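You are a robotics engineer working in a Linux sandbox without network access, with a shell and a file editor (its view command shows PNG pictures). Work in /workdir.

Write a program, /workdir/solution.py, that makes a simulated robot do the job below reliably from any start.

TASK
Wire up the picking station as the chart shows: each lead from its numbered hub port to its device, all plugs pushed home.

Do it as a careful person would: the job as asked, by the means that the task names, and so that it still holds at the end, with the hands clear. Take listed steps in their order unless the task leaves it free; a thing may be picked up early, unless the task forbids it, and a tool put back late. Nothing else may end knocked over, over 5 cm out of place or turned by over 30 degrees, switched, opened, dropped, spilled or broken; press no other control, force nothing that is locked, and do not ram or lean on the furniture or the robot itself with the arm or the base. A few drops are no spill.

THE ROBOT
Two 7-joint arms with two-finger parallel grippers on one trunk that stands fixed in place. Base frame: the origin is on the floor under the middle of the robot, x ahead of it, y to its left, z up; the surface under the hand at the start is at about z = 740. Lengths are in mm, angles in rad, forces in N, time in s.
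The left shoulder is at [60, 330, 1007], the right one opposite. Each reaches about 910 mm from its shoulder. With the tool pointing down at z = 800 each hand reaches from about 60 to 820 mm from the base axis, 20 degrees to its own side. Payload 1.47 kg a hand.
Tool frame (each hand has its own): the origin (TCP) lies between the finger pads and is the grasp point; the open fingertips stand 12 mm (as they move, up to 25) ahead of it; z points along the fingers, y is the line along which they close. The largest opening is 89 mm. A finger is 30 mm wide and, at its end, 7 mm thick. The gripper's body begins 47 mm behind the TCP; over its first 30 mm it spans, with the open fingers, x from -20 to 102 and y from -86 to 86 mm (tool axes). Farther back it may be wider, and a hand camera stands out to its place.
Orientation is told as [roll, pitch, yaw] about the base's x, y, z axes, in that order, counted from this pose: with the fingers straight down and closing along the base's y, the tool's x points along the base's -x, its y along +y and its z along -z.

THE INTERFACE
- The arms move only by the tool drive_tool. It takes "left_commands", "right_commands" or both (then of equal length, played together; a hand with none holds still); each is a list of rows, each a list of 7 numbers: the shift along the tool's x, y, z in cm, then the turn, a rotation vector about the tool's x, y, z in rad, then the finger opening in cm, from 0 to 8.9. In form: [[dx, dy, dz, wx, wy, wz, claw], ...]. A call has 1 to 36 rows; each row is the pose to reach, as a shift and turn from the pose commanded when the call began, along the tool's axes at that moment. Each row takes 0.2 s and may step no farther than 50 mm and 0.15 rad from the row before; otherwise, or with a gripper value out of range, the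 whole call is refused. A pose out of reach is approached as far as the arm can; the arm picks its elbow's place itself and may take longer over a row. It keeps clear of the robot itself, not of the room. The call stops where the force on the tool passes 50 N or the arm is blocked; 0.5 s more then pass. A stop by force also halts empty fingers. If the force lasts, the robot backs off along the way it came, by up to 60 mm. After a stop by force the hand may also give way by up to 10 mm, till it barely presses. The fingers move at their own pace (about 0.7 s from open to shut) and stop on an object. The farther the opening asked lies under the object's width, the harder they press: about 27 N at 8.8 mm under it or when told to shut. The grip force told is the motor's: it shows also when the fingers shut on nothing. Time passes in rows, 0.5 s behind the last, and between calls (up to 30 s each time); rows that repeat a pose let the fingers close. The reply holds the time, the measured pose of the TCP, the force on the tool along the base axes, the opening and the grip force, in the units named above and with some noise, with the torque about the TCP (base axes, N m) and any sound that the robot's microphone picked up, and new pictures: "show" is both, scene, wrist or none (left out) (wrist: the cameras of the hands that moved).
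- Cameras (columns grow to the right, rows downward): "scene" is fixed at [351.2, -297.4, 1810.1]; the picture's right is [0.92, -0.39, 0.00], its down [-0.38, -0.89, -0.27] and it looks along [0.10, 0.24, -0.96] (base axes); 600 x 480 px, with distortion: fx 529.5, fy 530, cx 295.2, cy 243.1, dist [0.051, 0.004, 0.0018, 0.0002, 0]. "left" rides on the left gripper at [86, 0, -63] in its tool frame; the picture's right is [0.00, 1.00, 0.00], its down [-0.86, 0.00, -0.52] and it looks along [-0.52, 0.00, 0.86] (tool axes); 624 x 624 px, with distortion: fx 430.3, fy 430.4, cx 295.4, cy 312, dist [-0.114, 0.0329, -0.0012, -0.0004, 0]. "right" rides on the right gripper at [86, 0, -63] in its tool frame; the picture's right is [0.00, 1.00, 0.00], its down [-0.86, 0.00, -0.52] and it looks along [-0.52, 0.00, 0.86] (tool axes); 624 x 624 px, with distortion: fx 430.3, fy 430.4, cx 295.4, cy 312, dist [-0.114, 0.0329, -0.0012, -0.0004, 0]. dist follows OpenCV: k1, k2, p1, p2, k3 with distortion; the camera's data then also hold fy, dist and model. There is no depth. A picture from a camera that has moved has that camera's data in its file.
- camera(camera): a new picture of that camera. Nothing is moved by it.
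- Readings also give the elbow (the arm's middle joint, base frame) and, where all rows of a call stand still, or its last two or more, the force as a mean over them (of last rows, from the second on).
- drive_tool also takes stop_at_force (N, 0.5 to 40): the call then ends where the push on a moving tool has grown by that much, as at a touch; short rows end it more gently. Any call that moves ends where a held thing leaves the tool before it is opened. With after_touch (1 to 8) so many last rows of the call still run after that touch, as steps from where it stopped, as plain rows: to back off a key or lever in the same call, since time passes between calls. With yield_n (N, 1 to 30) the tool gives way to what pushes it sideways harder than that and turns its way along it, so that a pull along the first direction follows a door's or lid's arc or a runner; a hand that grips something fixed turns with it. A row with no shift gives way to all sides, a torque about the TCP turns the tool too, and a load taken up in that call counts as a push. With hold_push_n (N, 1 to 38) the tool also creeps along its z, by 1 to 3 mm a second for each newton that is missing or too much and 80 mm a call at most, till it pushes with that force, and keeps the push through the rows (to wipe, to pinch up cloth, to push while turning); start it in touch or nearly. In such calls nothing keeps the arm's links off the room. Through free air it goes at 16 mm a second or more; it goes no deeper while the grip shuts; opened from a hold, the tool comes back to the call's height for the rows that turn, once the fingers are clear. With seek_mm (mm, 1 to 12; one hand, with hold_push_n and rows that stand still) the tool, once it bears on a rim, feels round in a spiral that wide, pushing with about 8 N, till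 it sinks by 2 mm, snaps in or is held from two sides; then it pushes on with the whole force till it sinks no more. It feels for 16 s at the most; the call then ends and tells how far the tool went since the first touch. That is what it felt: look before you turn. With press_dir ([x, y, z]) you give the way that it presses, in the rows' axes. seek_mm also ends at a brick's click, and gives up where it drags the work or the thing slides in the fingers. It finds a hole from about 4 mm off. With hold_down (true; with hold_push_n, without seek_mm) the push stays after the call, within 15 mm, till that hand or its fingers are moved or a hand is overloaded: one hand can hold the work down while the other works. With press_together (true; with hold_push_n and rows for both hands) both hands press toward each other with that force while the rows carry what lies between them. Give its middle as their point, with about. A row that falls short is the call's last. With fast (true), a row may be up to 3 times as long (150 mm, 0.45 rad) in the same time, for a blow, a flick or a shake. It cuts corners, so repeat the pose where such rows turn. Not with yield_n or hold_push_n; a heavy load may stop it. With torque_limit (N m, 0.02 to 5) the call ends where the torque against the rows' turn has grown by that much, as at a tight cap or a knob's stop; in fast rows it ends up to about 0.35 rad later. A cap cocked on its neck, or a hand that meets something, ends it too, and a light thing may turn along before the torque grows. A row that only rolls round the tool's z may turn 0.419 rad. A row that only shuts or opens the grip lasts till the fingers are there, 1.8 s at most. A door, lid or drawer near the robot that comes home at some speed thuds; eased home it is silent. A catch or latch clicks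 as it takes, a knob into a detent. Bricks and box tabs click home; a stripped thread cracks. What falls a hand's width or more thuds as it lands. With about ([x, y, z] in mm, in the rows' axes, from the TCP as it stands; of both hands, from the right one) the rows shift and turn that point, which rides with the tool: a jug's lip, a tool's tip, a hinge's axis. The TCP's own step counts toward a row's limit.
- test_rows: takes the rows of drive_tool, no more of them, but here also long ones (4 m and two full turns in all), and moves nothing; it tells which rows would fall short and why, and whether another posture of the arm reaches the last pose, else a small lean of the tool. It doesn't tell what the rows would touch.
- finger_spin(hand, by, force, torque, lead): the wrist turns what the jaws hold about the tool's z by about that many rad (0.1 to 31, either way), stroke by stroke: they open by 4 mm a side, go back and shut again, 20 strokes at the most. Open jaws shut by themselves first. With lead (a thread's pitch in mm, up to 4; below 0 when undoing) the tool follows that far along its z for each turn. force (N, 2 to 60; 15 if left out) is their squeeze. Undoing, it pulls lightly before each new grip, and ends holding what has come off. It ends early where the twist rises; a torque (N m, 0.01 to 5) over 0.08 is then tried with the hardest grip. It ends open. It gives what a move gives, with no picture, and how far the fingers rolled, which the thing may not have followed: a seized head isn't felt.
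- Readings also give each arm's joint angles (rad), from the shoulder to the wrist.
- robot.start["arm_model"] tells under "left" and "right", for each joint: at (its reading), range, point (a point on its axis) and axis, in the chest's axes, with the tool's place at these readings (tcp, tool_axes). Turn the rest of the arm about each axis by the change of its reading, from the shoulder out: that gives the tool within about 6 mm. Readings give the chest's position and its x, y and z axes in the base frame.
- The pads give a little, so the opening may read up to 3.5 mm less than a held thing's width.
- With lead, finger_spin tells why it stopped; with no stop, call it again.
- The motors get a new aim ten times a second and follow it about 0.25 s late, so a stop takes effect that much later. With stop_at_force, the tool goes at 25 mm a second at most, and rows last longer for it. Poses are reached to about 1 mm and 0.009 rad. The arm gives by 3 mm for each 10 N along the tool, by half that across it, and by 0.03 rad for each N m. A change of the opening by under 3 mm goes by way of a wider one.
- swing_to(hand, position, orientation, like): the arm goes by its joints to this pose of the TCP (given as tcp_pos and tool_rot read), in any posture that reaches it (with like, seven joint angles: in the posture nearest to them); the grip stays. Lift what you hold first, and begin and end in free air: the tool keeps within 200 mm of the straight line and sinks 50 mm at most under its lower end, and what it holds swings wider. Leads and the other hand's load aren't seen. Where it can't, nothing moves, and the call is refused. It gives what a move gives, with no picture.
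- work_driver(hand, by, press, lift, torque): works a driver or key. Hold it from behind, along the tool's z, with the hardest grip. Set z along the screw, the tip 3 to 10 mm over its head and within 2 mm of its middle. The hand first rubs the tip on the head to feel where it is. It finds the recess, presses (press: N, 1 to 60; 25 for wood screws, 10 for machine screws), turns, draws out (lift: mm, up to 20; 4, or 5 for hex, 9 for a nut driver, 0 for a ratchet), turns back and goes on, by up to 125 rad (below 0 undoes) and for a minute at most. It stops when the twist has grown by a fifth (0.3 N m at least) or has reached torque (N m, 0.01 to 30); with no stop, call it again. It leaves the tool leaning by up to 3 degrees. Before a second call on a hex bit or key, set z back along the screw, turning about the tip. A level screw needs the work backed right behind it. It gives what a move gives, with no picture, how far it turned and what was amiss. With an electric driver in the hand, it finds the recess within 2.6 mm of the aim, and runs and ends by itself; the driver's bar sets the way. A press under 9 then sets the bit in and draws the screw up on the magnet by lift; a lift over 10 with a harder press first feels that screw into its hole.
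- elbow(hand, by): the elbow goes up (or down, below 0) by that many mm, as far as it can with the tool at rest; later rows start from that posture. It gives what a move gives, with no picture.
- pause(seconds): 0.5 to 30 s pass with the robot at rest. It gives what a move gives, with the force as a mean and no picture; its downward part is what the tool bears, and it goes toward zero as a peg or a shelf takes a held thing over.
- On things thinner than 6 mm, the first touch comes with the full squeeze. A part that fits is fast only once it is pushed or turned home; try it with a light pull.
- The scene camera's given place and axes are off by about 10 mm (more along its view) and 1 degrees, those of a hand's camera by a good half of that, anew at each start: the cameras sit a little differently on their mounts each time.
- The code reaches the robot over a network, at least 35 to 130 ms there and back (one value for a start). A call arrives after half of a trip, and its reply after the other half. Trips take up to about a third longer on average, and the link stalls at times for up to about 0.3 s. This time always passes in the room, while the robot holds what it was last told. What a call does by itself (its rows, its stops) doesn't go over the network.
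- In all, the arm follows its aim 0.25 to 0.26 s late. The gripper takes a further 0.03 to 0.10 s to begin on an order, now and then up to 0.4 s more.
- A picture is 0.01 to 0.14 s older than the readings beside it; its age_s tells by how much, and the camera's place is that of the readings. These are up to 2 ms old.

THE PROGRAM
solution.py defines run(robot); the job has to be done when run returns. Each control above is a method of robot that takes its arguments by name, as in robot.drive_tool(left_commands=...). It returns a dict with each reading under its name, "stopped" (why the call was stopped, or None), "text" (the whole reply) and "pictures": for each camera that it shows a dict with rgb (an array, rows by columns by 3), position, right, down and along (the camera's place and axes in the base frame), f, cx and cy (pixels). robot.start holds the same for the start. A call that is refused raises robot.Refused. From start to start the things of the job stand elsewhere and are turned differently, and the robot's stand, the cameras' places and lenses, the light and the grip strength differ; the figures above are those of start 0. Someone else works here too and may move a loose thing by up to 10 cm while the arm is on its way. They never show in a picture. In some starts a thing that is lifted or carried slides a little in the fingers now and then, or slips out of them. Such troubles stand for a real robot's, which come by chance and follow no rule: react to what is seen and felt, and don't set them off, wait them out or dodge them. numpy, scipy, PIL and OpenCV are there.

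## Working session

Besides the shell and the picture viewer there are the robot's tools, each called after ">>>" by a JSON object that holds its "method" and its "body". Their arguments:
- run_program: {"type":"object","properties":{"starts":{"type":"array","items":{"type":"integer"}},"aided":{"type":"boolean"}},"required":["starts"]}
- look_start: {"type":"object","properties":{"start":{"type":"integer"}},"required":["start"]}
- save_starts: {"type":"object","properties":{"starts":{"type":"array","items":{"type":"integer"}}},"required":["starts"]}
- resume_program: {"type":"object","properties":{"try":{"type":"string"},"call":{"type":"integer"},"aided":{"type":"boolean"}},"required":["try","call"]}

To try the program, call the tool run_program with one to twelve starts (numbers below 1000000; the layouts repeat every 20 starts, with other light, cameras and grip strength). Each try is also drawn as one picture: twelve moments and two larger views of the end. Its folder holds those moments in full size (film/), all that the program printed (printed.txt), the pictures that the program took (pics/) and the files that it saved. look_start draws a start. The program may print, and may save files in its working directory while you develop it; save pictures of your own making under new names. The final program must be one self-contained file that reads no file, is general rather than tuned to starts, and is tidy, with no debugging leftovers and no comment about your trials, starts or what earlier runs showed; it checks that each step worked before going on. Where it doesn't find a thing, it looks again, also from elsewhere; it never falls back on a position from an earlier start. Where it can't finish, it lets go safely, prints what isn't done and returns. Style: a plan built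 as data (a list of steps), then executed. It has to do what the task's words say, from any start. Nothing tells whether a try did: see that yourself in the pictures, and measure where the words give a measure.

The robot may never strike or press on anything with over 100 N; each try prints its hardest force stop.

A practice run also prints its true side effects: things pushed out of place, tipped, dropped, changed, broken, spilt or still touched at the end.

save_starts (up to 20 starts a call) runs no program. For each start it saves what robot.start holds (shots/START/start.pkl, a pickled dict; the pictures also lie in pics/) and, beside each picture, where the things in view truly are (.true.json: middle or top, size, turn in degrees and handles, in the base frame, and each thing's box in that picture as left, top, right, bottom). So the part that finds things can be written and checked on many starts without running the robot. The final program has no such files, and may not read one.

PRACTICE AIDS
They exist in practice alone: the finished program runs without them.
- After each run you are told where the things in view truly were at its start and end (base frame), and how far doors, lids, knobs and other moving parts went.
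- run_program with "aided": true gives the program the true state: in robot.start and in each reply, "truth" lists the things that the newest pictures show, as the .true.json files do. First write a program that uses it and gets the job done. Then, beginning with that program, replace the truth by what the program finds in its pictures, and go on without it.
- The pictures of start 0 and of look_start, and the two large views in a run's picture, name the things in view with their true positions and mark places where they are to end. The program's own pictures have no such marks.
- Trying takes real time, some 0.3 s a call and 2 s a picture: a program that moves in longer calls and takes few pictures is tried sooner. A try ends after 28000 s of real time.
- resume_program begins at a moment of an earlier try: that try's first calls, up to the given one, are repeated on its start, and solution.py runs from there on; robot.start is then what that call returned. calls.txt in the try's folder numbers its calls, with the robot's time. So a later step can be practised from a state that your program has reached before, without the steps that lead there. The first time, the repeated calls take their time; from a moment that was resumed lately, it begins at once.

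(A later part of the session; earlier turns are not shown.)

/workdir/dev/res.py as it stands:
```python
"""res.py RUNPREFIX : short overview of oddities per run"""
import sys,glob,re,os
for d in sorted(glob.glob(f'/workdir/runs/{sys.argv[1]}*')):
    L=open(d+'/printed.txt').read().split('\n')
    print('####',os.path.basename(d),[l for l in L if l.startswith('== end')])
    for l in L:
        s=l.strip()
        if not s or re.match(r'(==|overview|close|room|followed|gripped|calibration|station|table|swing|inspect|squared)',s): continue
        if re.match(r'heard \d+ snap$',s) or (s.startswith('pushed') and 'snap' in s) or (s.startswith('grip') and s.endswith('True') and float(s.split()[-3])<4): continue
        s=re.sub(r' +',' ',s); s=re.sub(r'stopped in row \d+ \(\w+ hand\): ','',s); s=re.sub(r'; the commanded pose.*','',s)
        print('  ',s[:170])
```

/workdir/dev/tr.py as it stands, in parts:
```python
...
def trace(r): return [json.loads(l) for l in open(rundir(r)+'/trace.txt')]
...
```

>>> {"method": "run_program", "body": {"starts": [121,124,125,129,131,132]}}

```text
start 121: the program ran to its end; ended at 737 s after 273 calls; force stops 0; side effects: none; picture: runs/031_start121/film.png
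truly, at the start (base frame, mm): blue lead middle [406.0, 312.0, 742.0]; blue plug middle [412.0, 192.0, 746.0], turned -167.0 degrees; blue plug middle [455.0, 202.0, 746.0], turned -167.0 degrees; red lead middle [522.0, 253.0, 742.0]; red plug middle [558.0, 138.0, 746.0], turned -152.0 degrees; red plug middle [596.0, 158.0, 746.0], turned -152.0 degrees; green lead middle [471.0, -48.0, 742.0]; green plug middle [425.0, -155.0, 746.0], turned 155.0 degrees; green plug middle [465.0, -173.0, 746.0], turned 155.0 degrees; orange lead middle [521.0, -113.0, 742.0]; orange plug middle [509.0, 9.0, 746.0], turned -12.0 degrees; orange plug middle [552.0, 0.0, 746.0], turned -12.0 degrees; white lead middle [422.0, -364.0, 742.0]; white plug middle [371.0, -252.0, 746.0], turned 14.0 degrees; white plug middle [414.0, -241.0, 746.0], turned 14.0 degrees; yellow lead middle [558.0, -336.0, 742.0]
truly, at the end (base frame, mm): blue lead middle [550.0, 177.0, 771.0]; blue plug middle [630.0, 19.0, 785.0], turned -90.0 degrees; blue plug middle [630.0, 335.0, 785.0], turned -90.0 degrees; red lead middle [522.0, 155.0, 761.0]; red plug middle [631.0, 65.0, 785.0], turned -90.0 degrees; red plug middle [631.0, 245.0, 785.0], turned -90.0 degrees; green lead middle [522.0, 57.0, 764.0]; green plug middle [632.0, -27.0, 785.0], turned -90.0 degrees; green plug middle [632.0, 155.0, 785.0], turned -90.0 degrees; orange lead middle [518.0, -195.0, 762.0]; orange plug middle [631.0, -119.0, 785.0], turned -90.0 degrees; orange plug middle [631.0, -255.0, 785.0], turned -90.0 degrees; white lead middle [536.0, -209.0, 769.0]; white plug middle [633.0, -73.0, 785.0], turned -90.0 degrees; white plug middle [633.0, -345.0, 785.0], turned -90.0 degrees; yellow lead middle [538.0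, -301.0, 762.0]
]r0.00p0.00h-56m0.11
  followed 190 {} 9.8
  grip HUB 1 left sides (-6.5, 0) 27.0 [553.45 142.93 767.35   0.     0.     2.16] 1.51 3.35 True
  gripped [-0.15 -0.03 -0.55 -0.    0.    0.  ] 16.8 [-0.31  0.18  0.  ]
   heard 203 snap
  pushed [ 0.35  0.4  -0.   -0.   -0.    0.  ] [-0.3 -1.   0.1] snap True
== make_room ('blue',) call 205 t 542.1
  room #206 gr[-224.4, -29.8, 6.5]r0.00p0.00h-4m0.16 gr[-238.4, -66.7, 6.5]r0.00p0.00h-21m0.17
== wire ('blue', ('HUB 2', 'BIN CAMERA')) call 206 t 543.9
  overview #207 bl[-228.6, 241.2, 6.5]r0.00p0.00h-91m0.17
  close #210 bl[-229.9, 241.2, 6.5]r0.00p0.00h-90m0.12
  followed 210 {} 9.5
  grip HUB 2 left sides (-6.5, 0) 27.0 [414.92 196.74 767.35   0.     0.     1.58] 1.01 2.93 True
  gripped [-0.22  0.46  0.25  0.01  0.    0.  ] 16.7 [-0.05 -0.03 -0.13]
   heard 220 snap
  pushed [ 0.33  0.29  0.2   0.   -0.01 -0.  ] [-0.9  0.7  0. ] snap True
== make_room ('green',) call 222 t 589.1
  room #223 
== wire ('green', ('HUB 3', 'ARM LINK')) call 223 t 590.7
  overview #224 gr[-224.9, -30.4, 6.5]r0.00p0.00h-4m0.16 gr[-237.8, -67.5, 6.5]r0.00p0.00h-21m0.16
  close #228 gr[-225.6, -29.1, 6.5]r0.00p0.00h-4m0.11 gr[-238.9, -66.5, 6.5]r0.00p0.00h-22m0.14
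  followed 228 {} 21.4
  grip ARM LINK left sides (-6.5, 0) 27.0 [413.6  -79.74 770.15   0.     0.     3.08] 1.81 3.55 True
  gripped [ 0.2  -0.46 -0.05  0.    0.   -0.  ] 17.5 [-0.03 -0.09  0.01]
   heard 241 snap
  pushed [ 1.05  0.31 -0.5  -0.   -0.01 -0.  ] [-1.6 -0.2  1.9] snap True
  overview #245 gr[-198.6, -66.5, 6.5]r0.00p0.00h-107m0.15
  close #248 gr[-199.7, -67.5, 6.5]r0.00p0.00h-106m0.11
  followed 250 {} 12.5
  grip HUB 3 right sides (-6.5, 0) 27.0 [ 447.86 -112.23  767.35    0.      0.      1.3 ] 1.23 3.13 True
  gripped [ 0.34 -0.17 -0.15 -0.   -0.    0.  ] 16.8 [0.11 0.18 0.01]
   heard 263 snap
  pushed [-1.26  0.6  -0.8  -0.01 -0.01  0.01] [ 0.4  1.9 -2. ] snap True
== inspect () call 265 t 712.3
  inspect {'BIN CAMERA': np.float64(-0.5), 'GRIPPER DRIVE': np.float64(-0.5), 'ARM LINK': np.float64(-0.75)} 267
  inspect {'HUB 1': np.float64(-0.5), 'HUB 2': np.float64(-0.25), 'HUB 3': np.float64(-0.5)} 268
  inspect {'HUB 6': np.float64(-0.75), 'HUB 5': np.float64(-0.5), 'HUB 4': np.float64(-0.5)} 270
  inspect {'SIGNAL LAMP': np.float64(-0.25), 'FORCE SENSOR': np.float64(0.0), 'WRIST CAMERA': np.float64(0.0)} 271
== inspect () call 271 t 730.8
== inspect () call 271 t 730.8
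== inspect () call 271 t 730.8
== park () call 271 t 730.8
== end () call 273 t 737.1

start 124: the program ran to its end; ended at 683 s after 247 calls; force stops 0; side effects: none; picture: runs/031_start124/film.png
truly, at the start (base frame, mm): blue lead middle [299.0, 337.0, 742.0]; blue plug middle [310.0, 217.0, 746.0], turned -164.0 degrees; blue plug middle [352.0, 228.0, 746.0], turned -164.0 degrees; red lead middle [446.0, 354.0, 742.0]; red plug middle [459.0, 234.0, 746.0], turned -163.0 degrees; red plug middle [501.0, 247.0, 746.0], turned -163.0 degrees; green lead middle [337.0, 86.0, 742.0]; green plug middle [284.0, -24.0, 746.0], turned 164.0 degrees; green plug middle [326.0, -36.0, 746.0], turned 164.0 degrees; orange lead middle [456.0, -99.0, 742.0]; orange plug middle [380.0, -6.0, 746.0], turned 29.0 degrees; orange plug middle [418.0, 15.0, 746.0], turned 29.0 degrees; white lead middle [367.0, -356.0, 742.0]; white plug middle [317.0, -243.0, 746.0], turned 14.0 degrees; white plug middle [360.0, -233.0, 746.0], turned 14.0 degrees; yellow lead middle [490.0, -306.0, 742.0]
truly, at the end (base frame, mm): blue lead middle [450.0, 227.0, 772.0]; blue plug middle [530.0, 69.0, 785.0], turned -90.0 degrees; blue plug middle [530.0, 385.0, 785.0], turned -90.0 degrees; red lead middle [421.0, 205.0, 761.0]; red plug middle [531.0, 115.0, 785.0], turned -90.0 degrees; red plug middle [531.0, 295.0, 785.0], turned -90.0 degrees; green lead middle [421.0, 116.0, 764.0]; green plug middle [533.0, 23.0, 785.0], turned -90.0 degrees; green plug middle [532.0, 205.0, 785.0], turned -90.0 degrees; orange lead middle [418.0, -140.0, 761.0]; orange plug middle [530.0, -69.0, 785.0], turned -90.0 degrees; orange plug middle [531.0, -205.0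, 785.0], turned -90.0 degrees; white lead middle [436.0, -159.0, 768.0]; white plug middle [533.0, -23.0, 785.0], turned -90.0 degrees; white plug middle [533.0, -295.0, 785.0], turned -90.0 degrees; yellow lead middle [436.0, -251.0, 762.0]
767.56   0.     0.     2.26] 1.09 2.56 True
  gripped [ 0.38 -0.54  0.44 -0.    0.    0.  ] 17.2 [-0.1  -0.16 -0.09]
   heard 185 snap
  pushed [-0.17  0.36  0.1   0.   -0.    0.  ] [-0.1  0.7 -0.2] snap True
== make_room ('blue',) call 187 t 498.0
  room #188 gr[-264.6, -25.3, 6.5]r0.00p0.00h-108m0.16 gr[-221.5, -36.2, 6.5]r0.00p0.00h-107m0.17
== wire ('blue', ('HUB 2', 'BIN CAMERA')) call 188 t 499.8
  overview #189 bl[-232.7, 216.5, 6.5]r0.00p0.00h-91m0.19
  close #192 bl[-231.8, 216.2, 6.5]r0.00p0.00h-90m0.13
  followed 192 {} 8.7
  grip HUB 2 left sides (-6.5, 0) 27.0 [311.97 222.41 767.56   0.     0.     1.58] 0.66 2.2 True
  gripped [ 0.53 -0.11  0.34  0.01 -0.   -0.  ] 16.6 [-0.19 -0.06 -0.05]
   heard 202 snap
  pushed [ 1.19  0.03 -0.4  -0.01 -0.01 -0.  ] [-2.   0.7 -1.5] snap True
== make_room ('green',) call 204 t 544.1
  room #205 
== wire ('green', ('HUB 3', 'ARM LINK')) call 205 t 545.9
  overview #206 gr[-219.5, -34.5, 6.5]r0.00p0.00h-108m0.15 gr[-262.0, -22.8, 6.5]r0.00p0.00h-108m0.16
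  swing left [ 380.3   509.7  1081.      0.     -0.      3.14] [ 0.59 -0.61 -0.8   2.06 -0.42  1.54 -0.1 ]
  close #211 gr[-218.1, -35.4, 6.5]r0.00p0.00h-106m0.11 gr[-260.6, -23.7, 6.5]r0.00p0.00h-106m0.13
  followed 211 {} 16.2
  grip ARM LINK left sides (-6.5, 0) 22 [327.46 -29.33 767.56   0.     0.     1.3 ] 2.32 3.69 True
  gripped [0.84 0.03 0.24 0.   0.   0.  ] 16.7 [-0.16  0.17 -0.1 ]
   heard 220 snap
  pushed [ 2.65 -0.05 -0.   -0.   -0.01  0.  ] [-4.1  0.1  1.1] snap True
  overview #224 gr[-260.3, -20.4, 6.5]r0.00p0.00h-100m0.15
  close #227 gr[-259.6, -20.3, 6.5]r0.00p0.00h-99m0.13
  followed 229 {} 11.0
  grip HUB 3 left sides (-6.5, 0) 27.0 [285.15 -14.16 767.56   0.     0.     1.42] 2.92 4.54 True
  gripped [ 0.05 -0.14  0.64  0.    0.   -0.  ] 17.2 [0.17 0.24 0.1 ]
   heard 238 snap
  pushed [ 2.67  0.09 -0.1  -0.   -0.    0.  ] [-1.3  1.8  2. ] snap True
== inspect () call 240 t 663.7
  inspect {'BIN CAMERA': np.float64(0.25), 'GRIPPER DRIVE': np.float64(0.5), 'ARM LINK': np.float64(0.0)} 241
  inspect {'HUB 1': np.float64(0.5), 'HUB 2': np.float64(0.25), 'HUB 3': np.float64(0.0)} 242
  inspect {'HUB 6': np.float64(-0.25), 'HUB 5': np.float64(-0.25), 'HUB 4': np.float64(-0.5)} 244
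  inspect {'SIGNAL LAMP': np.float64(-0.5), 'FORCE SENSOR': np.float64(-0.75), 'WRIST CAMERA': np.float64(-0.75)} 245
== inspect () call 245 t 676.7
== inspect () call 245 t 676.7
== inspect () call 245 t 676.7
== park () call 245 t 676.7
== end () call 247 t 682.9

start 125: the program ran to its end; ended at 755 s after 264 calls; force stops 0; side effects: none; picture: runs/031_start125/film.png
truly, at the start (base frame, mm): blue lead middle [365.0, 232.0, 743.0]; blue plug middle [318.0, 119.0, 746.0], turned 169.0 degrees; blue plug middle [361.0, 114.0, 746.0], turned 172.0 degrees; red lead middle [417.0, 298.0, 743.0]; red plug middle [435.0, 179.0, 747.0], turned -162.0 degrees; red plug middle [454.0, 186.0, 746.0], turned -170.0 degrees; green lead middle [323.0, 16.0, 742.0]; green plug middle [313.0, -105.0, 746.0], turned -178.0 degrees; green plug middle [344.0, -104.0, 746.0], turned 174.0 degrees; orange lead middle [422.0, -56.0, 742.0]; orange plug middle [460.0, 59.0, 746.0], turned -29.0 degrees; orange plug middle [498.0, 37.0, 746.0], turned -29.0 degrees; white lead middle [346.0, -362.0, 742.0]; white plug middle [293.0, -250.0, 746.0], turned 15.0 degrees; white plug middle [335.0, -239.0, 746.0], turned 15.0 degrees; yellow lead middle [505.0, -426.0, 742.0]
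truly, at the end (base frame, mm): blue lead middle [455.0, 178.0, 772.0]; blue plug middle [530.0, 19.0, 785.0], turned -90.0 degrees; blue plug middle [530.0, 335.0, 785.0], turned -89.0 degrees; red lead middle [468.0, 192.0, 763.0]; red plug middle [531.0, 245.0, 785.0], turned -90.0 degrees; red plug middle [531.0, 65.0, 785.0], turned -90.0 degrees; green lead middle [421.0, 63.0, 765.0]; green plug middle [533.0, -27.0, 785.0], turned -90.0 degrees; green plug middle [532.0, 155.0, 785.0], turned -90.0 degrees; orange lead middle [417.0, -187.0, 762.0]; orange plug middle [530.0, -119.0, 785.0], turned -90.0 degrees; white lead middle [436.0, -209.0, 769.0]; white plug middle [533.0, -73.0, 785.0], turned -90.0 degrees; white plug middle [533.0, -345.0, 785.0], turned -90.0 degrees; yellow lead middle [438.0, -300.0, 763.0]; yellow plug middle [531.0, -435.0, 785.0], turned -90.0 degrees
86] 1.35 2.9 True
  gripped [ 0.2   0.43 -0.05 -0.   -0.   -0.  ] 17.4 [-0.19  0.13 -0.08]
   heard 198 snap
  pushed [-0.2   0.39  0.81 -0.01 -0.    0.  ] [-0.5  0.7  1.1] snap True
== make_room ('blue',) call 200 t 553.8
  room #201 gr[-200.9, -51.9, 6.5]r0.00p0.00h-98m0.14 gr[-232.5, -53.3, 6.5]r0.00p0.00h-92m0.15
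== wire ('blue', ('HUB 2', 'BIN CAMERA')) call 201 t 555.5
  overview #202 bl[-227.0, 169.1, 6.5]r0.00p0.00h-103m0.16
  close #205 bl[-226.8, 169.5, 6.5]r0.00p0.00h-100m0.12
  followed 206 {'red': [288]} 18.2
  grip HUB 2 left sides (-6.5, 0) 27.0 [319.39 125.39 767.44   0.     0.     1.39] 0.85 2.48 True
  gripped [-0.19 -0.69  0.46 -0.   -0.   -0.  ] 17.4 [ 0.04 -0.1   0.27]
   heard 214 snap
  pushed [ 0.04  0.26 -0.   -0.01 -0.   -0.  ] [-1.8  1.4  2.8] snap True
== make_room ('green',) call 216 t 603.0
  room #217 
== wire ('green', ('HUB 3', 'ARM LINK')) call 217 t 604.8
  swing left [ 380.3   509.7  1077.2     0.      0.      3.14] [ 0.52 -0.59 -0.76  2.08 -0.39  1.51 -0.13]
  overview #221 gr[-200.5, -50.6, 6.5]r0.00p0.00h-98m0.13 gr[-232.6, -51.6, 6.5]r0.00p0.00h-92m0.20
  close #224 gr[-200.2, -51.2, 6.5]r0.00p0.00h-96m0.10 gr[-231.9, -52.5, 6.5]r0.00p0.00h-89m0.12
  followed 224 {} 13.0
  grip ARM LINK left sides (-6.5, 0) 22 [346.23 -91.25 769.9    0.     0.17   1.47] 2.54 3.97 True
  gripped [ 0.07  0.15  0.8  -0.   -0.   -0.01] 17.0 [-0.47 -0.24  0.22]
   heard 235 snap
  pushed [-0.57  0.17 -0.4  -0.   -0.01 -0.  ] [-0.2  0.7 -1. ] snap True
  overview #239 gr[-230.0, -49.9, 6.5]r0.00p0.00h-102m0.18
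  close #242 gr[-230.1, -50.6, 6.5]r0.00p0.00h-99m0.10
  followed 244 {} 13.4
  grip HUB 3 right sides (-6.5, 0) 27.0 [316.25 -94.69 767.44   0.     0.     1.41] 0.91 2.52 True
  gripped [-0.75  0.39 -0.04  0.   -0.01 -0.01] 17.1 [-0.35 -0.24  0.04]
   heard 254 snap
  pushed [-1.35  0.79 -0.1   0.   -0.    0.  ] [-1.1  0.9  0.2] snap True
== inspect () call 256 t 728.5
  inspect {'BIN CAMERA': np.float64(-0.25), 'GRIPPER DRIVE': np.float64(-0.25), 'ARM LINK': np.float64(-0.25)} 258
  inspect {'HUB 1': np.float64(-0.25), 'HUB 2': np.float64(0.0), 'HUB 3': np.float64(-0.25)} 259
  inspect {'HUB 6': np.float64(-0.5), 'HUB 5': np.float64(-0.25), 'HUB 4': np.float64(-0.5)} 261
  inspect {'SIGNAL LAMP': np.float64(-0.25), 'FORCE SENSOR': np.float64(-0.25), 'WRIST CAMERA': np.float64(0.0)} 262
== inspect () call 262 t 748.8
== inspect () call 262 t 748.8
== inspect () call 262 t 748.8
== park () call 262 t 748.8
== end () call 264 t 754.7

start 129: the program ran to its end; ended at 712 s after 262 calls; force stops 0; side effects: none; picture: runs/031_start129/film.png
truly, at the start (base frame, mm): blue lead middle [386.0, 271.0, 742.0]; blue plug middle [370.0, 151.0, 746.0], turned -177.0 degrees; blue plug middle [414.0, 154.0, 746.0], turned -177.0 degrees; red lead middle [558.0, 294.0, 742.0]; red plug middle [506.0, 190.0, 746.0], turned 155.0 degrees; red plug middle [546.0, 171.0, 746.0], turned 155.0 degrees; green lead middle [357.0, 39.0, 742.0]; green plug middle [316.0, -77.0, 746.0], turned 171.0 degrees; green plug middle [359.0, -84.0, 746.0], turned 171.0 degrees; orange lead middle [487.0, -185.0, 742.0]; orange plug middle [441.0, -73.0, 746.0], turned 12.0 degrees; orange plug middle [485.0, -65.0, 746.0], turned 12.0 degrees; white lead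 middle [358.0, -351.0, 742.0]; white plug middle [358.0, -228.0, 746.0], turned -11.0 degrees; white plug middle [401.0, -236.0, 746.0], turned -11.0 degrees; yellow lead middle [493.0, -433.0, 742.0]
truly, at the end (base frame, mm): blue lead middle [500.0, 176.0, 771.0]; blue plug middle [580.0, 19.0, 785.0], turned -90.0 degrees; blue plug middle [580.0, 335.0, 785.0], turned -89.0 degrees; red lead middle [472.0, 149.0, 761.0]; red plug middle [581.0, 65.0, 785.0], turned -90.0 degrees; red plug middle [581.0, 245.0, 785.0], turned -90.0 degrees; green lead middle [471.0, 66.0, 765.0]; green plug middle [582.0, -27.0, 786.0], turned -90.0 degrees; green plug middle [582.0, 155.0, 785.0], turned -90.0 degrees; orange lead middle [468.0, -188.0, 761.0]; orange plug middle [581.0, -119.0, 785.0], turned -90.0 degrees; white lead middle [486.0, -209.0, 768.0]; white plug middle [583.0, -73.0, 784.0], turned -90.0 degrees; yellow lead middle [488.0, -300.0, 763.0]
ake_room ('blue',) call 198 t 515.4
  room #199 gr[-278.6, -24.7, 6.5]r0.00p0.00h-102m0.15 gr[-235.1, -31.9, 6.5]r0.00p0.00h-102m0.16
== wire ('blue', ('HUB 2', 'BIN CAMERA')) call 199 t 517.2
  overview #200 bl[-223.8, 201.9, 6.5]r0.00p0.00h-92m0.19
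  close #203 bl[-224.0, 201.5, 6.5]r0.00p0.00h-88m0.13
  followed 203 {} 9.7
  grip HUB 2 left sides (-6.5, 0) 27.0 [369.74 157.67 767.47   0.     0.     1.61] 0.93 2.7 True
  gripped [ 0.16  0.13 -0.17  0.    0.   -0.  ] 16.7 [-0.07  0.03 -0.03]
   heard 214 snap
  pushed [ 1.05  0.39 -0.3  -0.01 -0.01  0.  ] [-1.8  2.2 -0.3] snap True
== make_room ('green',) call 216 t 563.2
  room #217 
== wire ('green', ('HUB 3', 'ARM LINK')) call 217 t 565.1
  overview #218 gr[-234.8, -31.8, 6.5]r0.00p0.00h-101m0.15 gr[-278.2, -24.7, 6.5]r0.00p0.00h-103m0.16
  swing left [ 382.    505.7  1076.2     0.      0.      3.14] [ 0.41 -0.53 -0.69  2.09 -0.33  1.48 -0.18]
  close #223 gr[-235.3, -33.5, 6.5]r0.00p0.00h-99m0.09 gr[-278.7, -26.6, 6.5]r0.00p0.00h-100m0.13
  followed 223 {} 15.7
  grip ARM LINK left sides (-6.5, 0) 27.0 [359.68 -77.69 767.47   0.     0.     1.41] 1.43 3.01 True
  gripped [ 0.12 -0.01  0.43  0.    0.   -0.  ] 17.1 [-0.3   0.1  -0.03]
   heard 235 snap
  pushed [ 2.    0.34 -0.2  -0.01 -0.01  0.  ] [-2.8  1.6  0. ] snap True
  overview #239 gr[-274.5, -24.1, 6.5]r0.00p0.00h-107m0.17
  close #242 gr[-276.5, -24.6, 6.5]r0.00p0.00h-106m0.13
  followed 244 {} 11.2
  grip HUB 3 left sides (-6.5, 0) 27.0 [319.15 -69.14 767.47   0.     0.     1.3 ] 1.33 3.19 True
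  gripped [0.15 0.14 0.53 0.   0.   0.01] 17.0 [-0.16  0.01  0.13]
  pushed [-10.18  -1.6   -1.3    0.    -0.01  -0.01] [-2.   0.3 -0.6] None True
   heard 253 snap
  sought [ 3.12  0.9   0.8  -0.01 -0.03 -0.  ] [-8.33  1.66  0.99] snap stopped in row 3 (left hand): it sank and bears again, or is held from two sides; the commanded pose is now the measured one
== inspect () call 255 t 688.9
  inspect {'BIN CAMERA': np.float64(-0.5), 'GRIPPER DRIVE': np.float64(-0.25), 'ARM LINK': np.float64(-0.25)} 256
  inspect {'HUB 1': np.float64(-0.5), 'HUB 2': np.float64(0.0), 'HUB 3': np.float64(-0.25)} 257
  inspect {'HUB 6': np.float64(-1.0), 'HUB 5': np.float64(-0.75), 'HUB 4': np.float64(-0.5)} 259
  inspect {'SIGNAL LAMP': np.float64(-1.25), 'FORCE SENSOR': np.float64(-1.25), 'WRIST CAMERA': np.float64(-1.5)} 260
== inspect () call 260 t 705.4
== inspect () call 260 t 705.4
== inspect () call 260 t 705.4
== park () call 260 t 705.4
== end () call 262 t 711.6

start 131: the program ran to its end; ended at 744 s after 273 calls; force stops 0; side effects: none; picture: runs/031_start131/film.png
truly, at the start (base frame, mm): blue lead middle [320.0, 259.0, 742.0]; blue plug middle [337.0, 139.0, 746.0], turned -161.0 degrees; blue plug middle [379.0, 153.0, 746.0], turned -161.0 degrees; red lead middle [503.0, 273.0, 742.0]; red plug middle [492.0, 152.0, 746.0], turned -175.0 degrees; red plug middle [535.0, 156.0, 746.0], turned -175.0 degrees; green lead middle [359.0, 64.0, 753.0]; green plug middle [331.0, -52.0, 746.0], turned -169.0 degrees; green plug middle [374.0, -43.0, 746.0], turned -169.0 degrees; orange lead middle [544.0, -65.0, 742.0]; orange plug middle [497.0, 46.0, 746.0], turned 12.0 degrees; orange plug middle [540.0, 56.0, 746.0], turned 12.0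 degrees; white lead middle [296.0, -293.0, 741.0]; white plug middle [339.0, -178.0, 746.0], turned -31.0 degrees; white plug middle [377.0, -200.0, 746.0], turned -31.0 degrees; yellow lead middle [480.0, -412.0, 742.0]
truly, at the end (base frame, mm): blue lead middle [500.0, 177.0, 772.0]; blue plug middle [580.0, 19.0, 785.0], turned -90.0 degrees; red lead middle [471.0, 155.0, 762.0]; red plug middle [581.0, 65.0, 785.0], turned -90.0 degrees; red plug middle [581.0, 245.0, 785.0], turned -90.0 degrees; green lead middle [474.0, 77.0, 772.0]; green plug middle [582.0, -27.0, 785.0], turned -90.0 degrees; green plug middle [582.0, 155.0, 785.0], turned -90.0 degrees; orange lead middle [467.0, -187.0, 762.0]; orange plug middle [581.0, -119.0, 785.0], turned -90.0 degrees; white lead middle [486.0, -208.0, 769.0]; white plug middle [583.0, -73.0, 785.0], turned -90.0 degrees; yellow lead middle [488.0, -300.0, 763.0]
HUB 2', 'BIN CAMERA')) call 193 t 517.7
  overview #194 bl[-257.4, 188.9, 6.5]r0.00p0.00h-76m0.28
  close #197 bl[-257.3, 188.7, 6.5]r0.00p0.00h-74m0.16
  followed 197 {} 9.5
  grip HUB 2 left boot (-31, 0) 12 [328.05 168.51 766.06   0.     0.     1.86] 1.72 5.72 False
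  gripped [ 0.45  0.19 -0.76 -0.01  0.01  0.01] 7.7 [-0.18  0.34  0.03]
  lay aside at [-217.06  298.66    6.5 ] 4.99677115819968 0
  overview #209 bl[-221.1, 293.4, 6.5]r0.00p0.00h-94m0.20
  close #212 bl[-220.5, 293.2, 6.5]r0.00p0.00h-92m0.13
  followed 213 {} 12.1
  grip HUB 2 left sides (-6.5, 0) 27.0 [373.53 249.81 767.56   0.     0.     1.53] 0.83 2.59 True
  gripped [ 0.47 -0.41  0.84  0.   -0.    0.  ] 16.9 [ 0.03 -0.23 -0.04]
   heard 225 snap
  pushed [ 0.86 -0.27 -0.2   0.   -0.01 -0.  ] [-0.6  0.2 -1.6] snap True
== make_room ('green',) call 227 t 607.3
  room #228 
== wire ('green', ('HUB 3', 'ARM LINK')) call 228 t 609.1
  overview #229 gr[-264.0, 0.0, 6.5]r0.00p0.00h-84m0.19 gr[-221.1, 8.6, 6.5]r0.00p0.00h-81m0.19
  swing left [ 379.4   510.7  1082.      0.      0.      3.15] [ 0.55 -0.6  -0.78  2.06 -0.4   1.53 -0.11]
  close #234 gr[-263.4, -1.0, 6.5]r0.00p0.00h-81m0.11 gr[-220.4, 7.4, 6.5]r0.00p0.00h-78m0.12
  followed 234 {} 15.0
  grip ARM LINK left sides (-6.5, 0) 27.0 [372.63 -36.3  767.56   0.     0.     1.78] 1.35 2.93 True
  gripped [-0.03 -0.5   0.34 -0.01 -0.   -0.  ] 17.3 [ 0.02  0.04 -0.05]
   heard 246 snap
  pushed [ 2.53 -0.57  0.1  -0.   -0.01 -0.  ] [-0.5  0.1  0.4] snap True
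  overview #250 gr[-262.4, 1.0, 6.5]r0.00p0.00h-98m0.17
  close #253 gr[-262.8, 0.3, 6.5]r0.00p0.00h-96m0.12
  followed 253 {} 12.6
  grip HUB 3 right sides (-6.5, 0) 27.0 [332.34 -43.29 767.56   0.     0.     1.46] 1.07 2.82 True
  gripped [ 0.36 -0.51 -0.26  0.   -0.   -0.01] 17.2 [ 0.13 -0.11  0.21]
   heard 263 snap
  pushed [ 2.1   0.04  0.2   0.   -0.01  0.01] [-0.7  0.  -0.7] snap True
== inspect () call 265 t 719.8
  inspect {'BIN CAMERA': np.float64(-0.75), 'GRIPPER DRIVE': np.float64(-0.5), 'ARM LINK': np.float64(-0.75)} 267
  inspect {'HUB 1': np.float64(-0.25), 'HUB 2': np.float64(0.25), 'HUB 3': np.float64(0.0)} 268
  inspect {'HUB 6': np.float64(-1.25), 'HUB 5': np.float64(-1.25), 'HUB 4': np.float64(-1.0)} 270
  inspect {'SIGNAL LAMP': np.float64(-0.75), 'FORCE SENSOR': np.float64(-0.75), 'WRIST CAMERA': np.float64(-0.5)} 271
== inspect () call 271 t 737.7
== inspect () call 271 t 737.7
== inspect () call 271 t 737.7
== park () call 271 t 737.7
== end () call 273 t 743.8

start 132: the program ran to its end; ended at 859 s after 298 calls; force stops 0; side effects: none; picture: runs/031_start132/film.png
truly, at the start (base frame, mm): blue lead middle [376.0, 194.0, 742.0]; blue plug middle [285.0, 114.0, 746.0], turned 144.0 degrees; blue plug middle [320.0, 87.0, 746.0], turned 142.0 degrees; red lead middle [389.0, 269.0, 745.0]; red plug middle [425.0, 151.0, 747.0], turned -152.0 degrees; red plug middle [476.0, 183.0, 747.0], turned -146.0 degrees; green lead middle [378.0, -100.0, 742.0]; green plug middle [322.0, -211.0, 746.0], turned 169.0 degrees; green plug middle [378.0, -224.0, 747.0], turned 167.0 degrees; orange lead middle [402.0, -118.0, 743.0]; orange plug middle [421.0, 2.0, 747.0], turned -20.0 degrees; orange plug middle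 [461.0, -14.0, 746.0], turned -23.0 degrees; white lead middle [281.0, -418.0, 742.0]; white plug middle [296.0, -296.0, 746.0], turned -17.0 degrees; white plug middle [338.0, -309.0, 746.0], turned -17.0 degrees; yellow lead middle [422.0, -425.0, 742.0]
truly, at the end (base frame, mm): blue lead middle [457.0, 129.0, 768.0]; blue plug middle [530.0, -31.0, 785.0], turned -90.0 degrees; blue plug middle [530.0, 285.0, 785.0], turned -90.0 degrees; red lead middle [424.0, 107.0, 757.0]; red plug middle [531.0, 15.0, 785.0], turned -90.0 degrees; red plug middle [531.0, 195.0, 785.0], turned -90.0 degrees; green lead middle [443.0, 14.0, 770.0]; green plug middle [532.0, -77.0, 785.0], turned -90.0 degrees; green plug middle [532.0, 105.0, 785.0], turned -90.0 degrees; orange lead middle [419.0, -221.0, 761.0]; orange plug middle [530.0, -168.0, 785.0], turned -91.0 degrees; orange plug middle [530.0, -304.0, 785.0], turned -92.0 degrees; white lead middle [436.0, -259.0, 768.0]; white plug middle [533.0, -123.0, 785.0], turned -90.0 degrees; white plug middle [533.0, -395.0, 785.0], turned -90.0 degrees; yellow lead middle [437.0, -350.0, 761.0]
orange': [243]} 20.3
  first {'green': 'HUB 3'}
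  overview #231 gr[-240.7, -120.1, 6.5]r0.00p0.00h-143m0.18 gr[-242.2, -95.8, 6.5]r0.00p0.00h-134m0.19
  close #234 gr[-242.5, -95.8, 6.5]r0.00p0.00h-133m0.13 gr[-240.7, -120.6, 6.5]r0.00p0.00h-141m0.15
  followed 234 {'white': [147, 290], 'orange': [229]} 20.0
  first {'green': 'HUB 3'}
  grip HUB 3 right boot (-31, 0) 12 [ 320.79 -176.56  768.04    0.      0.17   -2.31] 3.11 7.11 False
green lead: the fingers did not get down beside the plug
  overview #241 gr[-244.3, -97.0, 6.5]r0.00p0.00h-133m0.18 gr[-240.3, -120.2, 6.5]r0.00p0.00h-143m0.20
  close #244 gr[-240.7, -120.5, 6.5]r0.00p0.00h-142m0.15 gr[-243.4, -95.8, 6.5]r0.00p0.00h-132m0.17
  followed 244 {'white': [148, 286], 'orange': [225]} 19.2
  tug 12.2 left [-142.82  -56.98   25.6 ] [-160.41  300.62   39.6 ] -2.75594889238213
  pinched [ 1.25 -0.44  1.84  0.   -0.01 -0.  ] 1.5 [0.46 0.24 0.26]
  tugged [-0.9  -0.01 -0.76 -0.    0.   -0.  ] 1.4 [ 0.8 -0.5  1. ]
  swing left [ 380.8   509.8  1077.7     0.01   -0.      3.14] [-2.25  0.84  2.23  2.04 -0.63  1.68  0.11]
  overview #258 gr[-119.9, 3.0, 6.5]r0.00p0.00h-44m0.11
  close #261 gr[-119.9, 3.0, 6.5]r0.00p0.00h-44m0.10
  followed 261 None 19.2
  grip ARM LINK right sides (-6.5, 0) 27.0 [420.05 -93.13 767.56   0.     0.     2.38] 1.18 3.07 True
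  gripped [-0.15 -0.67 -0.06 -0.    0.    0.  ] 17.3 [-0.37  0.11  0.03]
   heard 272 snap
  pushed [ 1.29  1.09 -0.1   0.01 -0.    0.  ] [-1.   0.2 -0.2] snap True
  overview #277 gr[-279.7, 321.2, 6.5]r0.00p0.00h154m0.12
  close #280 gr[-279.7, 321.8, 6.5]r0.00p0.00h153m0.12
  followed 280 {'blue': [192, 351]} 21.7
  grip HUB 3 left sides (-6.5, 0) 27.0 [273.62 216.51 768.04   0.    -0.17   2.67] 1.58 3.4 True
  gripped [ 0.08 -0.61  0.46  0.    0.   -0.  ] 17.1 [0.13 0.05 0.33]
   heard 287 snap
  pushed [ 0.79  0.19 -0.    0.    0.   -0.  ] [-1.8  0.8 -0.5] snap True
== inspect () call 289 t 835.6
  inspect {'BIN CAMERA': np.float64(0.0), 'GRIPPER DRIVE': np.float64(-0.25), 'ARM LINK': np.float64(0.0)} 291
  inspect {'HUB 1': np.float64(-1.0), 'HUB 2': np.float64(-1.0), 'HUB 3': np.float64(-1.0)} 293
  inspect {'HUB 6': np.float64(0.0), 'HUB 5': np.float64(-0.75), 'HUB 4': np.float64(-0.75)} 294
  inspect {'SIGNAL LAMP': np.float64(-0.5), 'FORCE SENSOR': np.float64(-0.5), 'WRIST CAMERA': np.float64(0.0)} 295
== inspect () call 295 t 853.1
== inspect () call 295 t 853.1
== inspect () call 295 t 853.1
== park () call 295 t 853.1
== end () call 297 t 858.9
```

```bash
cd /workdir/dev; python3 res.py 031 | cut -c1-150 | head -90
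```

```text
#### 031_start121 ['== end () call 273 t 737.1']
   grip ARM LINK right sides (-6.5, 0) 27.0 [ 470.3 -165.33 767.35 0. 0. 1.14] 1.34 1.34 False
   lay aside at [-228.03 -30.83 6.5 ] 0.0030814649301481216 0
#### 031_start124 ['== end () call 247 t 682.9']
#### 031_start125 ['== end () call 264 t 754.7']
   grip SIGNAL LAMP right ends (4, 19.2) 50 [ 492.17 -302.93 767.92 0. 0.17 -3.05] 1.43 5.43 False
   pushed [-6.86 -0.3 -1.03 0. -0.01 0. ] [-0.8 -0.6 -1. ] None True
   sought [ 0.74 -1.8 0.27 -0.05 -0.05 0.02] [-7.93 0.95 0.91] snap it sank and bears again, or is held from two sides
   grip GRIPPER DRIVE left ends (4, 19.2) 50 [482.17 209.57 765.74 0. 0. 0.35] 4.63 8.63 False
   lay aside at [-142.06 297.2 6.5 ] 0.001351676020088788 0
#### 031_start129 ['== end () call 262 t 711.6']
   grip GRIPPER DRIVE left ends (4, -19.2) 50 [522.66 177.22 767.95 0. 0.17 2.71] 1.62 5.62 False
   pushed [-10.18 -1.6 -1.3 0. -0.01 -0.01] [-2. 0.3 -0.6] None True
   sought [ 3.12 0.9 0.8 -0.01 -0.03 -0. ] [-8.33 1.66 0.99] snap it sank and bears again, or is held from two sides
#### 031_start131 ['== end () call 273 t 743.8']
   grip WRIST CAMERA left ends (4, 19.2) 50 [519.99 55.65 765.86 0. 0. 0.21] 1.45 5.45 False
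   grip HUB 2 left boot (-31, 0) 12 [328.05 168.51 766.06 0. 0. 1.86] 1.72 5.72 False
   lay aside at [-217.06 298.66 6.5 ] 4.99677115819968 0
#### 031_start132 ['== end () call 297 t 858.9']
   the robot refused swing_to: it found no way there; nothing moved
   grip ARM LINK right sides (8, 0) 27.0 [ 375.11 -238.15 769.31 0. 0.32 -1.79] 2.53 2.53 False
   lay aside at [-236.16 -22.36 6.5 ] 0.0015497757153090468 0
   grip GRIPPER DRIVE left ends (4, 19.2) 50 [495.55 193.84 765.86 0. 0. 0.35] 4.68 8.68 False
   lay aside at [-128.14 261.63 6.5 ] 1.5015497757153091 0
   first {'green': 'HUB 3'}
   first {'green': 'HUB 3'}
   grip HUB 3 right boot (-31, 0) 12 [ 320.79 -176.56 768.04 0. 0.17 -2.31] 3.11 7.11 False
   green lead: the fingers did not get down beside the plug
   tug 12.2 left [-142.82 -56.98 25.6 ] [-160.41 300.62 39.6 ] -2.75594889238213
   pinched [ 1.25 -0.44 1.84 0. -0.01 -0. ] 1.5 [0.46 0.24 0.26]
   tugged [-0.9 -0.01 -0.76 -0. 0. -0. ] 1.4 [ 0.8 -0.5 1. ]
```

View /workdir/runs/031_start132/film.png

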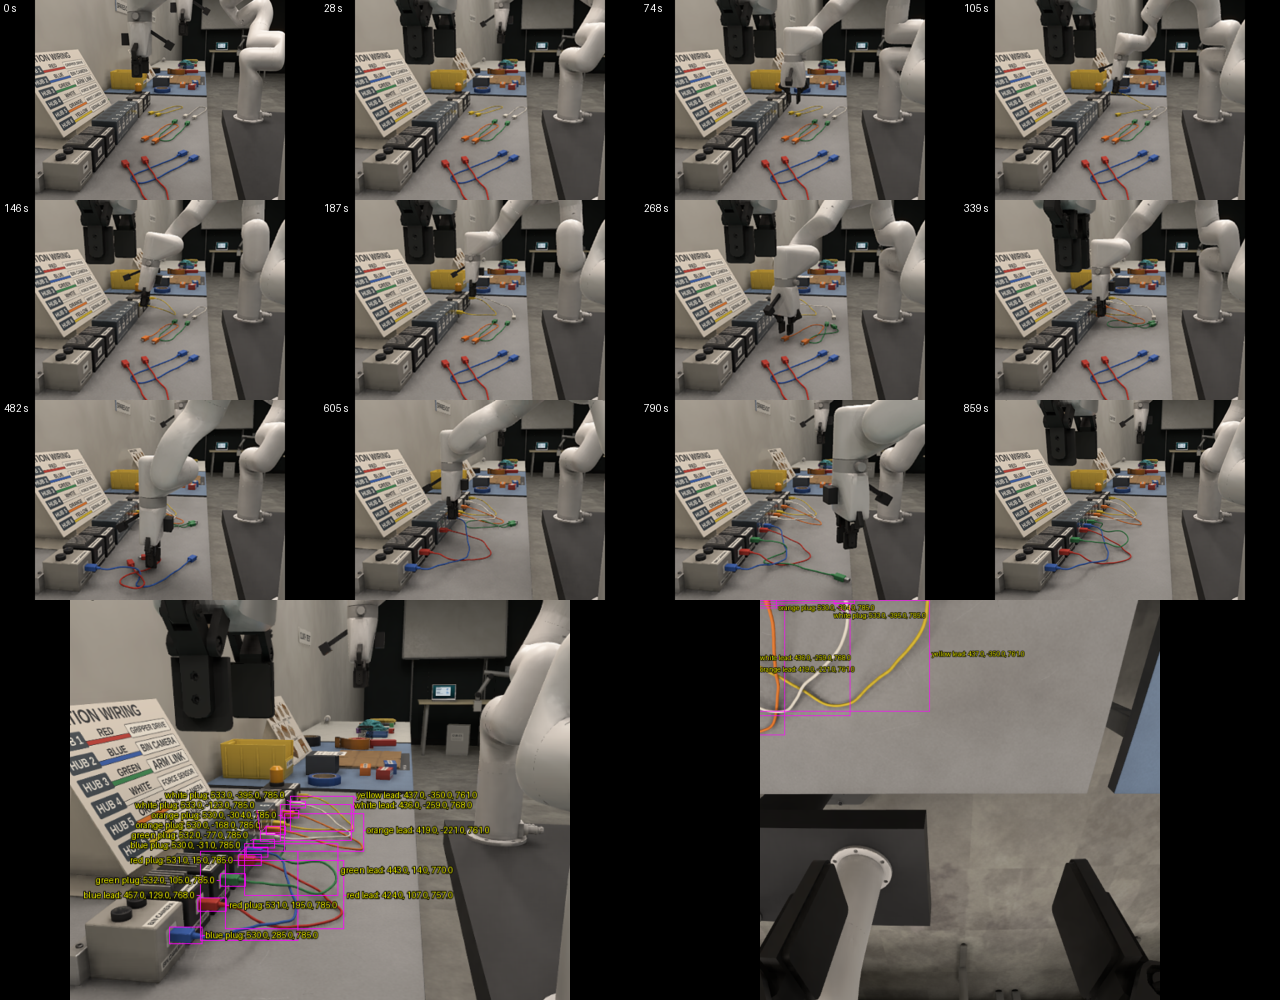

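```bash
cd /workdir/dev; grep -n -B8 -A8 "refused" ../runs/031_start132/printed.txt | cut -c1-220; grep -l "refused" ../runs/*/printed.txt; grep -h "swing" ../runs/03*/printed.txt | cut -c1-150 | head -50
```

```text
12-  overview #29 ye[-41.2, -236.0, 6.5]r0.00p0.00h58m0.14 ye[-78.5, -212.8, 6.5]r0.00p0.00h59m0.15
13-  close #32 ye[-41.3, -236.5, 6.5]r0.00p0.00h58m0.10 ye[-78.7, -213.3, 6.5]r0.00p0.00h59m0.12
14-  grip SIGNAL LAMP right sides (-6.5, 0) 27.0 [ 493.65 -343.27  771.56    0.2     0.17   -2.14] 2.18 3.58 True
15-  gripped [ 0.45 -0.13 -0.56 -0.   -0.   -0.  ] 18.3 [-0.03 -0.02  0.39]
16-   heard 39 snap
17-  pushed [-1.24 -0.43 -0.25 -0.   -0.   -0.01] [-0.6  0.9 -0.4] snap True
18-  overview #42 ye[-78.8, -213.2, 6.5]r0.00p0.00h57m0.14
19-  swing right [ 376.2  -510.9  1080.8     0.      0.     -3.14] [ 1.79  0.51 -2.51  2.09  0.29  1.48 -0.81]
20:the robot refused swing_to: it found no way there; nothing moved
21-  swing right [ 376.2  -510.9  1080.8     0.      0.     -3.14] [ 1.79  0.51 -2.51  2.09  0.29  1.48 -0.81]
22-== wire ('yellow', ('HUB 6', 'SIGNAL LAMP')) call 44 t 122.2
23-  overview #45 ye[-78.7, -213.4, 6.5]r0.00p0.00h58m0.14
24-  close #48 ye[-78.8, -213.6, 6.5]r0.00p0.00h56m0.11
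25-  grip HUB 6 right sides (-6.5, 0) 27.0 [ 460.61 -322.53  768.04    0.      0.17   -2.16] 1.39 2.75 True
26-  gripped [-0.51  0.13 -0.14 -0.    0.   -0.  ] 17.3 [0.14 0.13 0.29]
27-   heard 55 snap
28-  pushed [-1.2   0.4  -0.8   0.   -0.01  0.  ] [-0.8  0.3 -0.2] snap True
../runs/031_start132/printed.txt
  swing left [ 378.2   509.3  1082.4     0.      0.      3.14] [ 2.04  0.44 -2.68  2.08  0.19  1.46 -0.7 ]
  swing right [ 380.3  -509.   1080.     -0.     -0.01   -3.14] [ 1.61  0.57 -2.38  2.07  0.38  1.52 -0.88]
  swing left [ 378.2   507.8  1080.2    -0.      0.      3.14] [ 0.88 -0.85 -0.89  2.05 -0.63  1.68  0.12]
  swing left [ 379.6   508.3  1080.8    -0.      0.      3.14] [ 1.17 -1.12 -0.89  2.01 -0.84  1.91  0.33]
  swing right [ 381.   -510.   1080.8    -0.      0.     -3.15] [ 2.04  0.43 -2.68  2.08  0.19  1.45 -0.69]
  swing left [ 379.5   510.3  1082.2     0.      0.      3.14] [ 0.58 -0.62 -0.79  2.06 -0.42  1.54 -0.1 ]
  swing right [ 377.6  -508.   1079.7     0.      0.     -3.15] [ 0.49 -0.58 -0.74  2.08 -0.38  1.51 -0.14]
  swing left [ 380.9   509.6  1080.2     0.      0.      3.14] [ 0.39 -0.52 -0.68  2.08 -0.32  1.49 -0.2 ]
  swing right [ 381.4  -507.1  1080.7    -0.      0.     -3.14] [-2.05  1.04  2.24  2.01 -0.78  1.83  0.27]
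  swing left [ 380.3   510.2  1081.3     0.      0.      3.14] [ 1.11 -1.06 -0.9   2.01 -0.8   1.86  0.28]
  swing right [ 381.6  -509.8  1078.6    -0.      0.     -3.14] [ 0.95 -0.89 -0.92  2.03 -0.67  1.71  0.15]
  swing left [ 378.7   509.5  1079.2     0.      0.01    3.14] [ 2.04  0.44 -2.68  2.1   0.2   1.44 -0.7 ]
  swing left [ 376.3   510.3  1078.3     0.      0.      3.14] [ 0.64 -0.67 -0.82  2.08 -0.47  1.56 -0.05]
  swing left [ 379.2   509.1  1079.6     0.01   -0.      3.14] [ 0.86 -0.82 -0.9   2.04 -0.6   1.67  0.09]
  swing left [ 380.    510.8  1079.9     0.      0.      3.14] [ 0.45 -0.55 -0.72  2.07 -0.35  1.5  -0.17]
  swing left [ 380.3   509.4  1080.2     0.     -0.      3.14] [ 1.03 -0.97 -0.91  2.02 -0.73  1.78  0.21]
  swing left [ 378.8   509.5  1080.      0.      0.      3.14] [ 1.02 -0.97 -0.91  2.03 -0.73  1.78  0.21]
  swing right [ 379.4  -510.3  1080.2     0.      0.     -3.14] [ 0.51 -0.58 -0.76  2.07 -0.39  1.52 -0.14]
  swing left [ 379.2   507.8  1083.7     0.      0.      3.14] [ 1.15 -1.1  -0.89  2.   -0.82  1.89  0.31]
  swing right [ 378.6  -509.9  1079.9     0.      0.     -3.14] [ 0.61 -0.64 -0.8   2.07 -0.44  1.55 -0.08]
  swing left [ 378.5   511.8  1078.7     0.     -0.      3.14] [ 0.42 -0.54 -0.71  2.08 -0.34  1.5  -0.19]
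  swing left [ 381.7   507.2  1081.2     0.      0.      3.14] [ 0.96 -0.9  -0.91  2.03 -0.67  1.73  0.16]
  swing right [ 377.8  -506.2  1080.7     0.      0.     -3.14] [ 0.5  -0.59 -0.74  2.08 -0.38  1.52 -0.13]
  swing left [ 378.7   513.7  1082.4     0.      0.      3.14] [ 0.56 -0.6  -0.79  2.06 -0.41  1.54 -0.12]
  swing left [ 380.8   506.9  1077.5     0.01   -0.      3.14] [ 2.06  0.43 -2.69  2.09  0.19  1.45 -0.69]
  swing right [ 382.1  -513.1  1079.8     0.      0.     -3.14] [ 2.05  0.42 -2.68  2.08  0.18  1.44 -0.69]
  swing left [ 381.6   511.8  1078.5     0.      0.      3.14] [ 0.83 -0.78 -0.9   2.05 -0.59  1.64  0.06]
  swing right [ 376.8  -511.8  1081.3    -0.      0.01   -3.15] [ 1.64  0.56 -2.42  2.08  0.37  1.51 -0.88]
  swing right [ 382.1  -511.2  1077.7    -0.01    0.     -3.14] [ 0.51 -0.57 -0.76  2.07 -0.37  1.51 -0.15]
  swing left [ 380.3   509.7  1081.      0.     -0.      3.14] [ 0.59 -0.61 -0.8   2.06 -0.42  1.54 -0.1 ]
  swing left [ 380.1   510.   1081.8     0.      0.      3.13] [ 0.88 -0.84 -0.9   2.04 -0.62  1.68  0.1 ]
  swing right [ 379.5  -510.3  1078.8    -0.      0.     -3.14] [ 0.69 -0.69 -0.85  2.06 -0.49  1.58 -0.03]
  swing left [ 380.3   509.7  1077.2     0.      0.      3.14] [ 0.52 -0.59 -0.76  2.08 -0.39  1.51 -0.13]
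  swing left [ 381.8   510.3  1078.4     0.01   -0.      3.14] [ 1.   -0.94 -0.92  2.02 -0.71  1.75  0.19]
  swing right [ 380.7  -507.2  1080.1    -0.      0.01   -3.14] [ 2.04  0.44 -2.68  2.09  0.2   1.45 -0.7 ]
  swing left [ 382.    505.7  1076.2     0.      0.      3.14] [ 0.41 -0.53 -0.69  2.09 -0.33  1.48 -0.18]
  swing right [ 381.2  -509.8  1079.9    -0.      0.     -3.14] [ 0.51 -0.57 -0.76  2.07 -0.38  1.51 -0.14]
  swing left [ 379.5   510.5  1081.5     0.      0.      3.14] [ 0.96 -0.91 -0.91  2.03 -0.68  1.73  0.15]
  swing right [ 385.   -510.1  1080.8     0.      0.     -3.14] [ 0.44 -0.52 -0.72  2.06 -0.34  1.49 -0.18]
  swing left [ 379.4   510.7  1082.      0.      0.      3.15] [ 0.55 -0.6  -0.78  2.06 -0.4   1.53 -0.11]
  swing left [ 380.3   510.3  1079.9     0.01    0.      3.14] [ 1.   -0.95 -0.91  2.02 -0.71  1.76  0.18]
  swing right [ 376.2  -510.9  1080.8     0.      0.     -3.14] [ 1.79  0.51 -2.51  2.09  0.29  1.48 -0.81]
the robot refused swing_to: it found no way there; nothing moved
  swing right [ 376.2  -510.9  1080.8     0.      0.     -3.14] [ 1.79  0.51 -2.51  2.09  0.29  1.48 -0.81]
  swing left [ 380.7   510.8  1077.      0.01    0.      3.15] [ 0.96 -0.91 -0.92  2.04 -0.68  1.72  0.16]
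  swing left [ 380.8   509.8  1077.7     0.01   -0.      3.14] [-2.25  0.84  2.23  2.04 -0.63  1.68  0.11]
```

```bash
cd /workdir/dev; python3 - <<'E'
from tr import *
for t in trace('031_start132'):
    if 41<=t['n']<=46: print(t['n'],t['name'],t['side'],t['t'],t.get('tcp_pos'),t.get('joint angles'),t['stopped'])
E
sed -n 40,50p ../runs/031_start132/calls.txt | cut -c1-200; grep -h "swing" ../runs/0[12]*/printed.txt | wc -l
```

```text
41 drive_tool right 114.2 [521.9, -486.3, 855.8] [0.778, 0.305, -1.138, 2.258, 0.552, 0.67, -0.749] None
42 drive_tool right 116.2 [477.0, -336.2, 998.6] [1.833, 0.51, -2.042, 2.135, 0.466, 1.286, -0.412] None
43 drive_tool right 118.3 [376.2, -510.9, 1080.8] [1.792, 0.511, -2.512, 2.087, 0.295, 1.48, -0.808] None
44 swing_to right 122.2 [379.8, -510.1, 1079.9] [-0.513, -0.377, 0.0, 2.089, 0.002, 1.429, -0.517] None
45 drive_tool right 124.3 [476.8, -335.9, 999.8] [-0.335, -0.208, 0.297, 2.155, 0.066, 1.183, -0.066] None
46 drive_tool right 126.9 [515.9, -336.4, 853.8] [-0.283, 0.122, 0.274, 2.25, -0.051, 0.78, -0.981] None
40 111.5 s drive_tool
41 114.2 s drive_tool
42 116.2 s drive_tool
43 118.3 s drive_tool
44 122.2 s swing_to
45 124.3 s drive_tool
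46 126.9 s drive_tool
47 128.3 s drive_tool
48 129.7 s drive_tool
49 131.2 s drive_tool
50 135.4 s drive_tool
157
```

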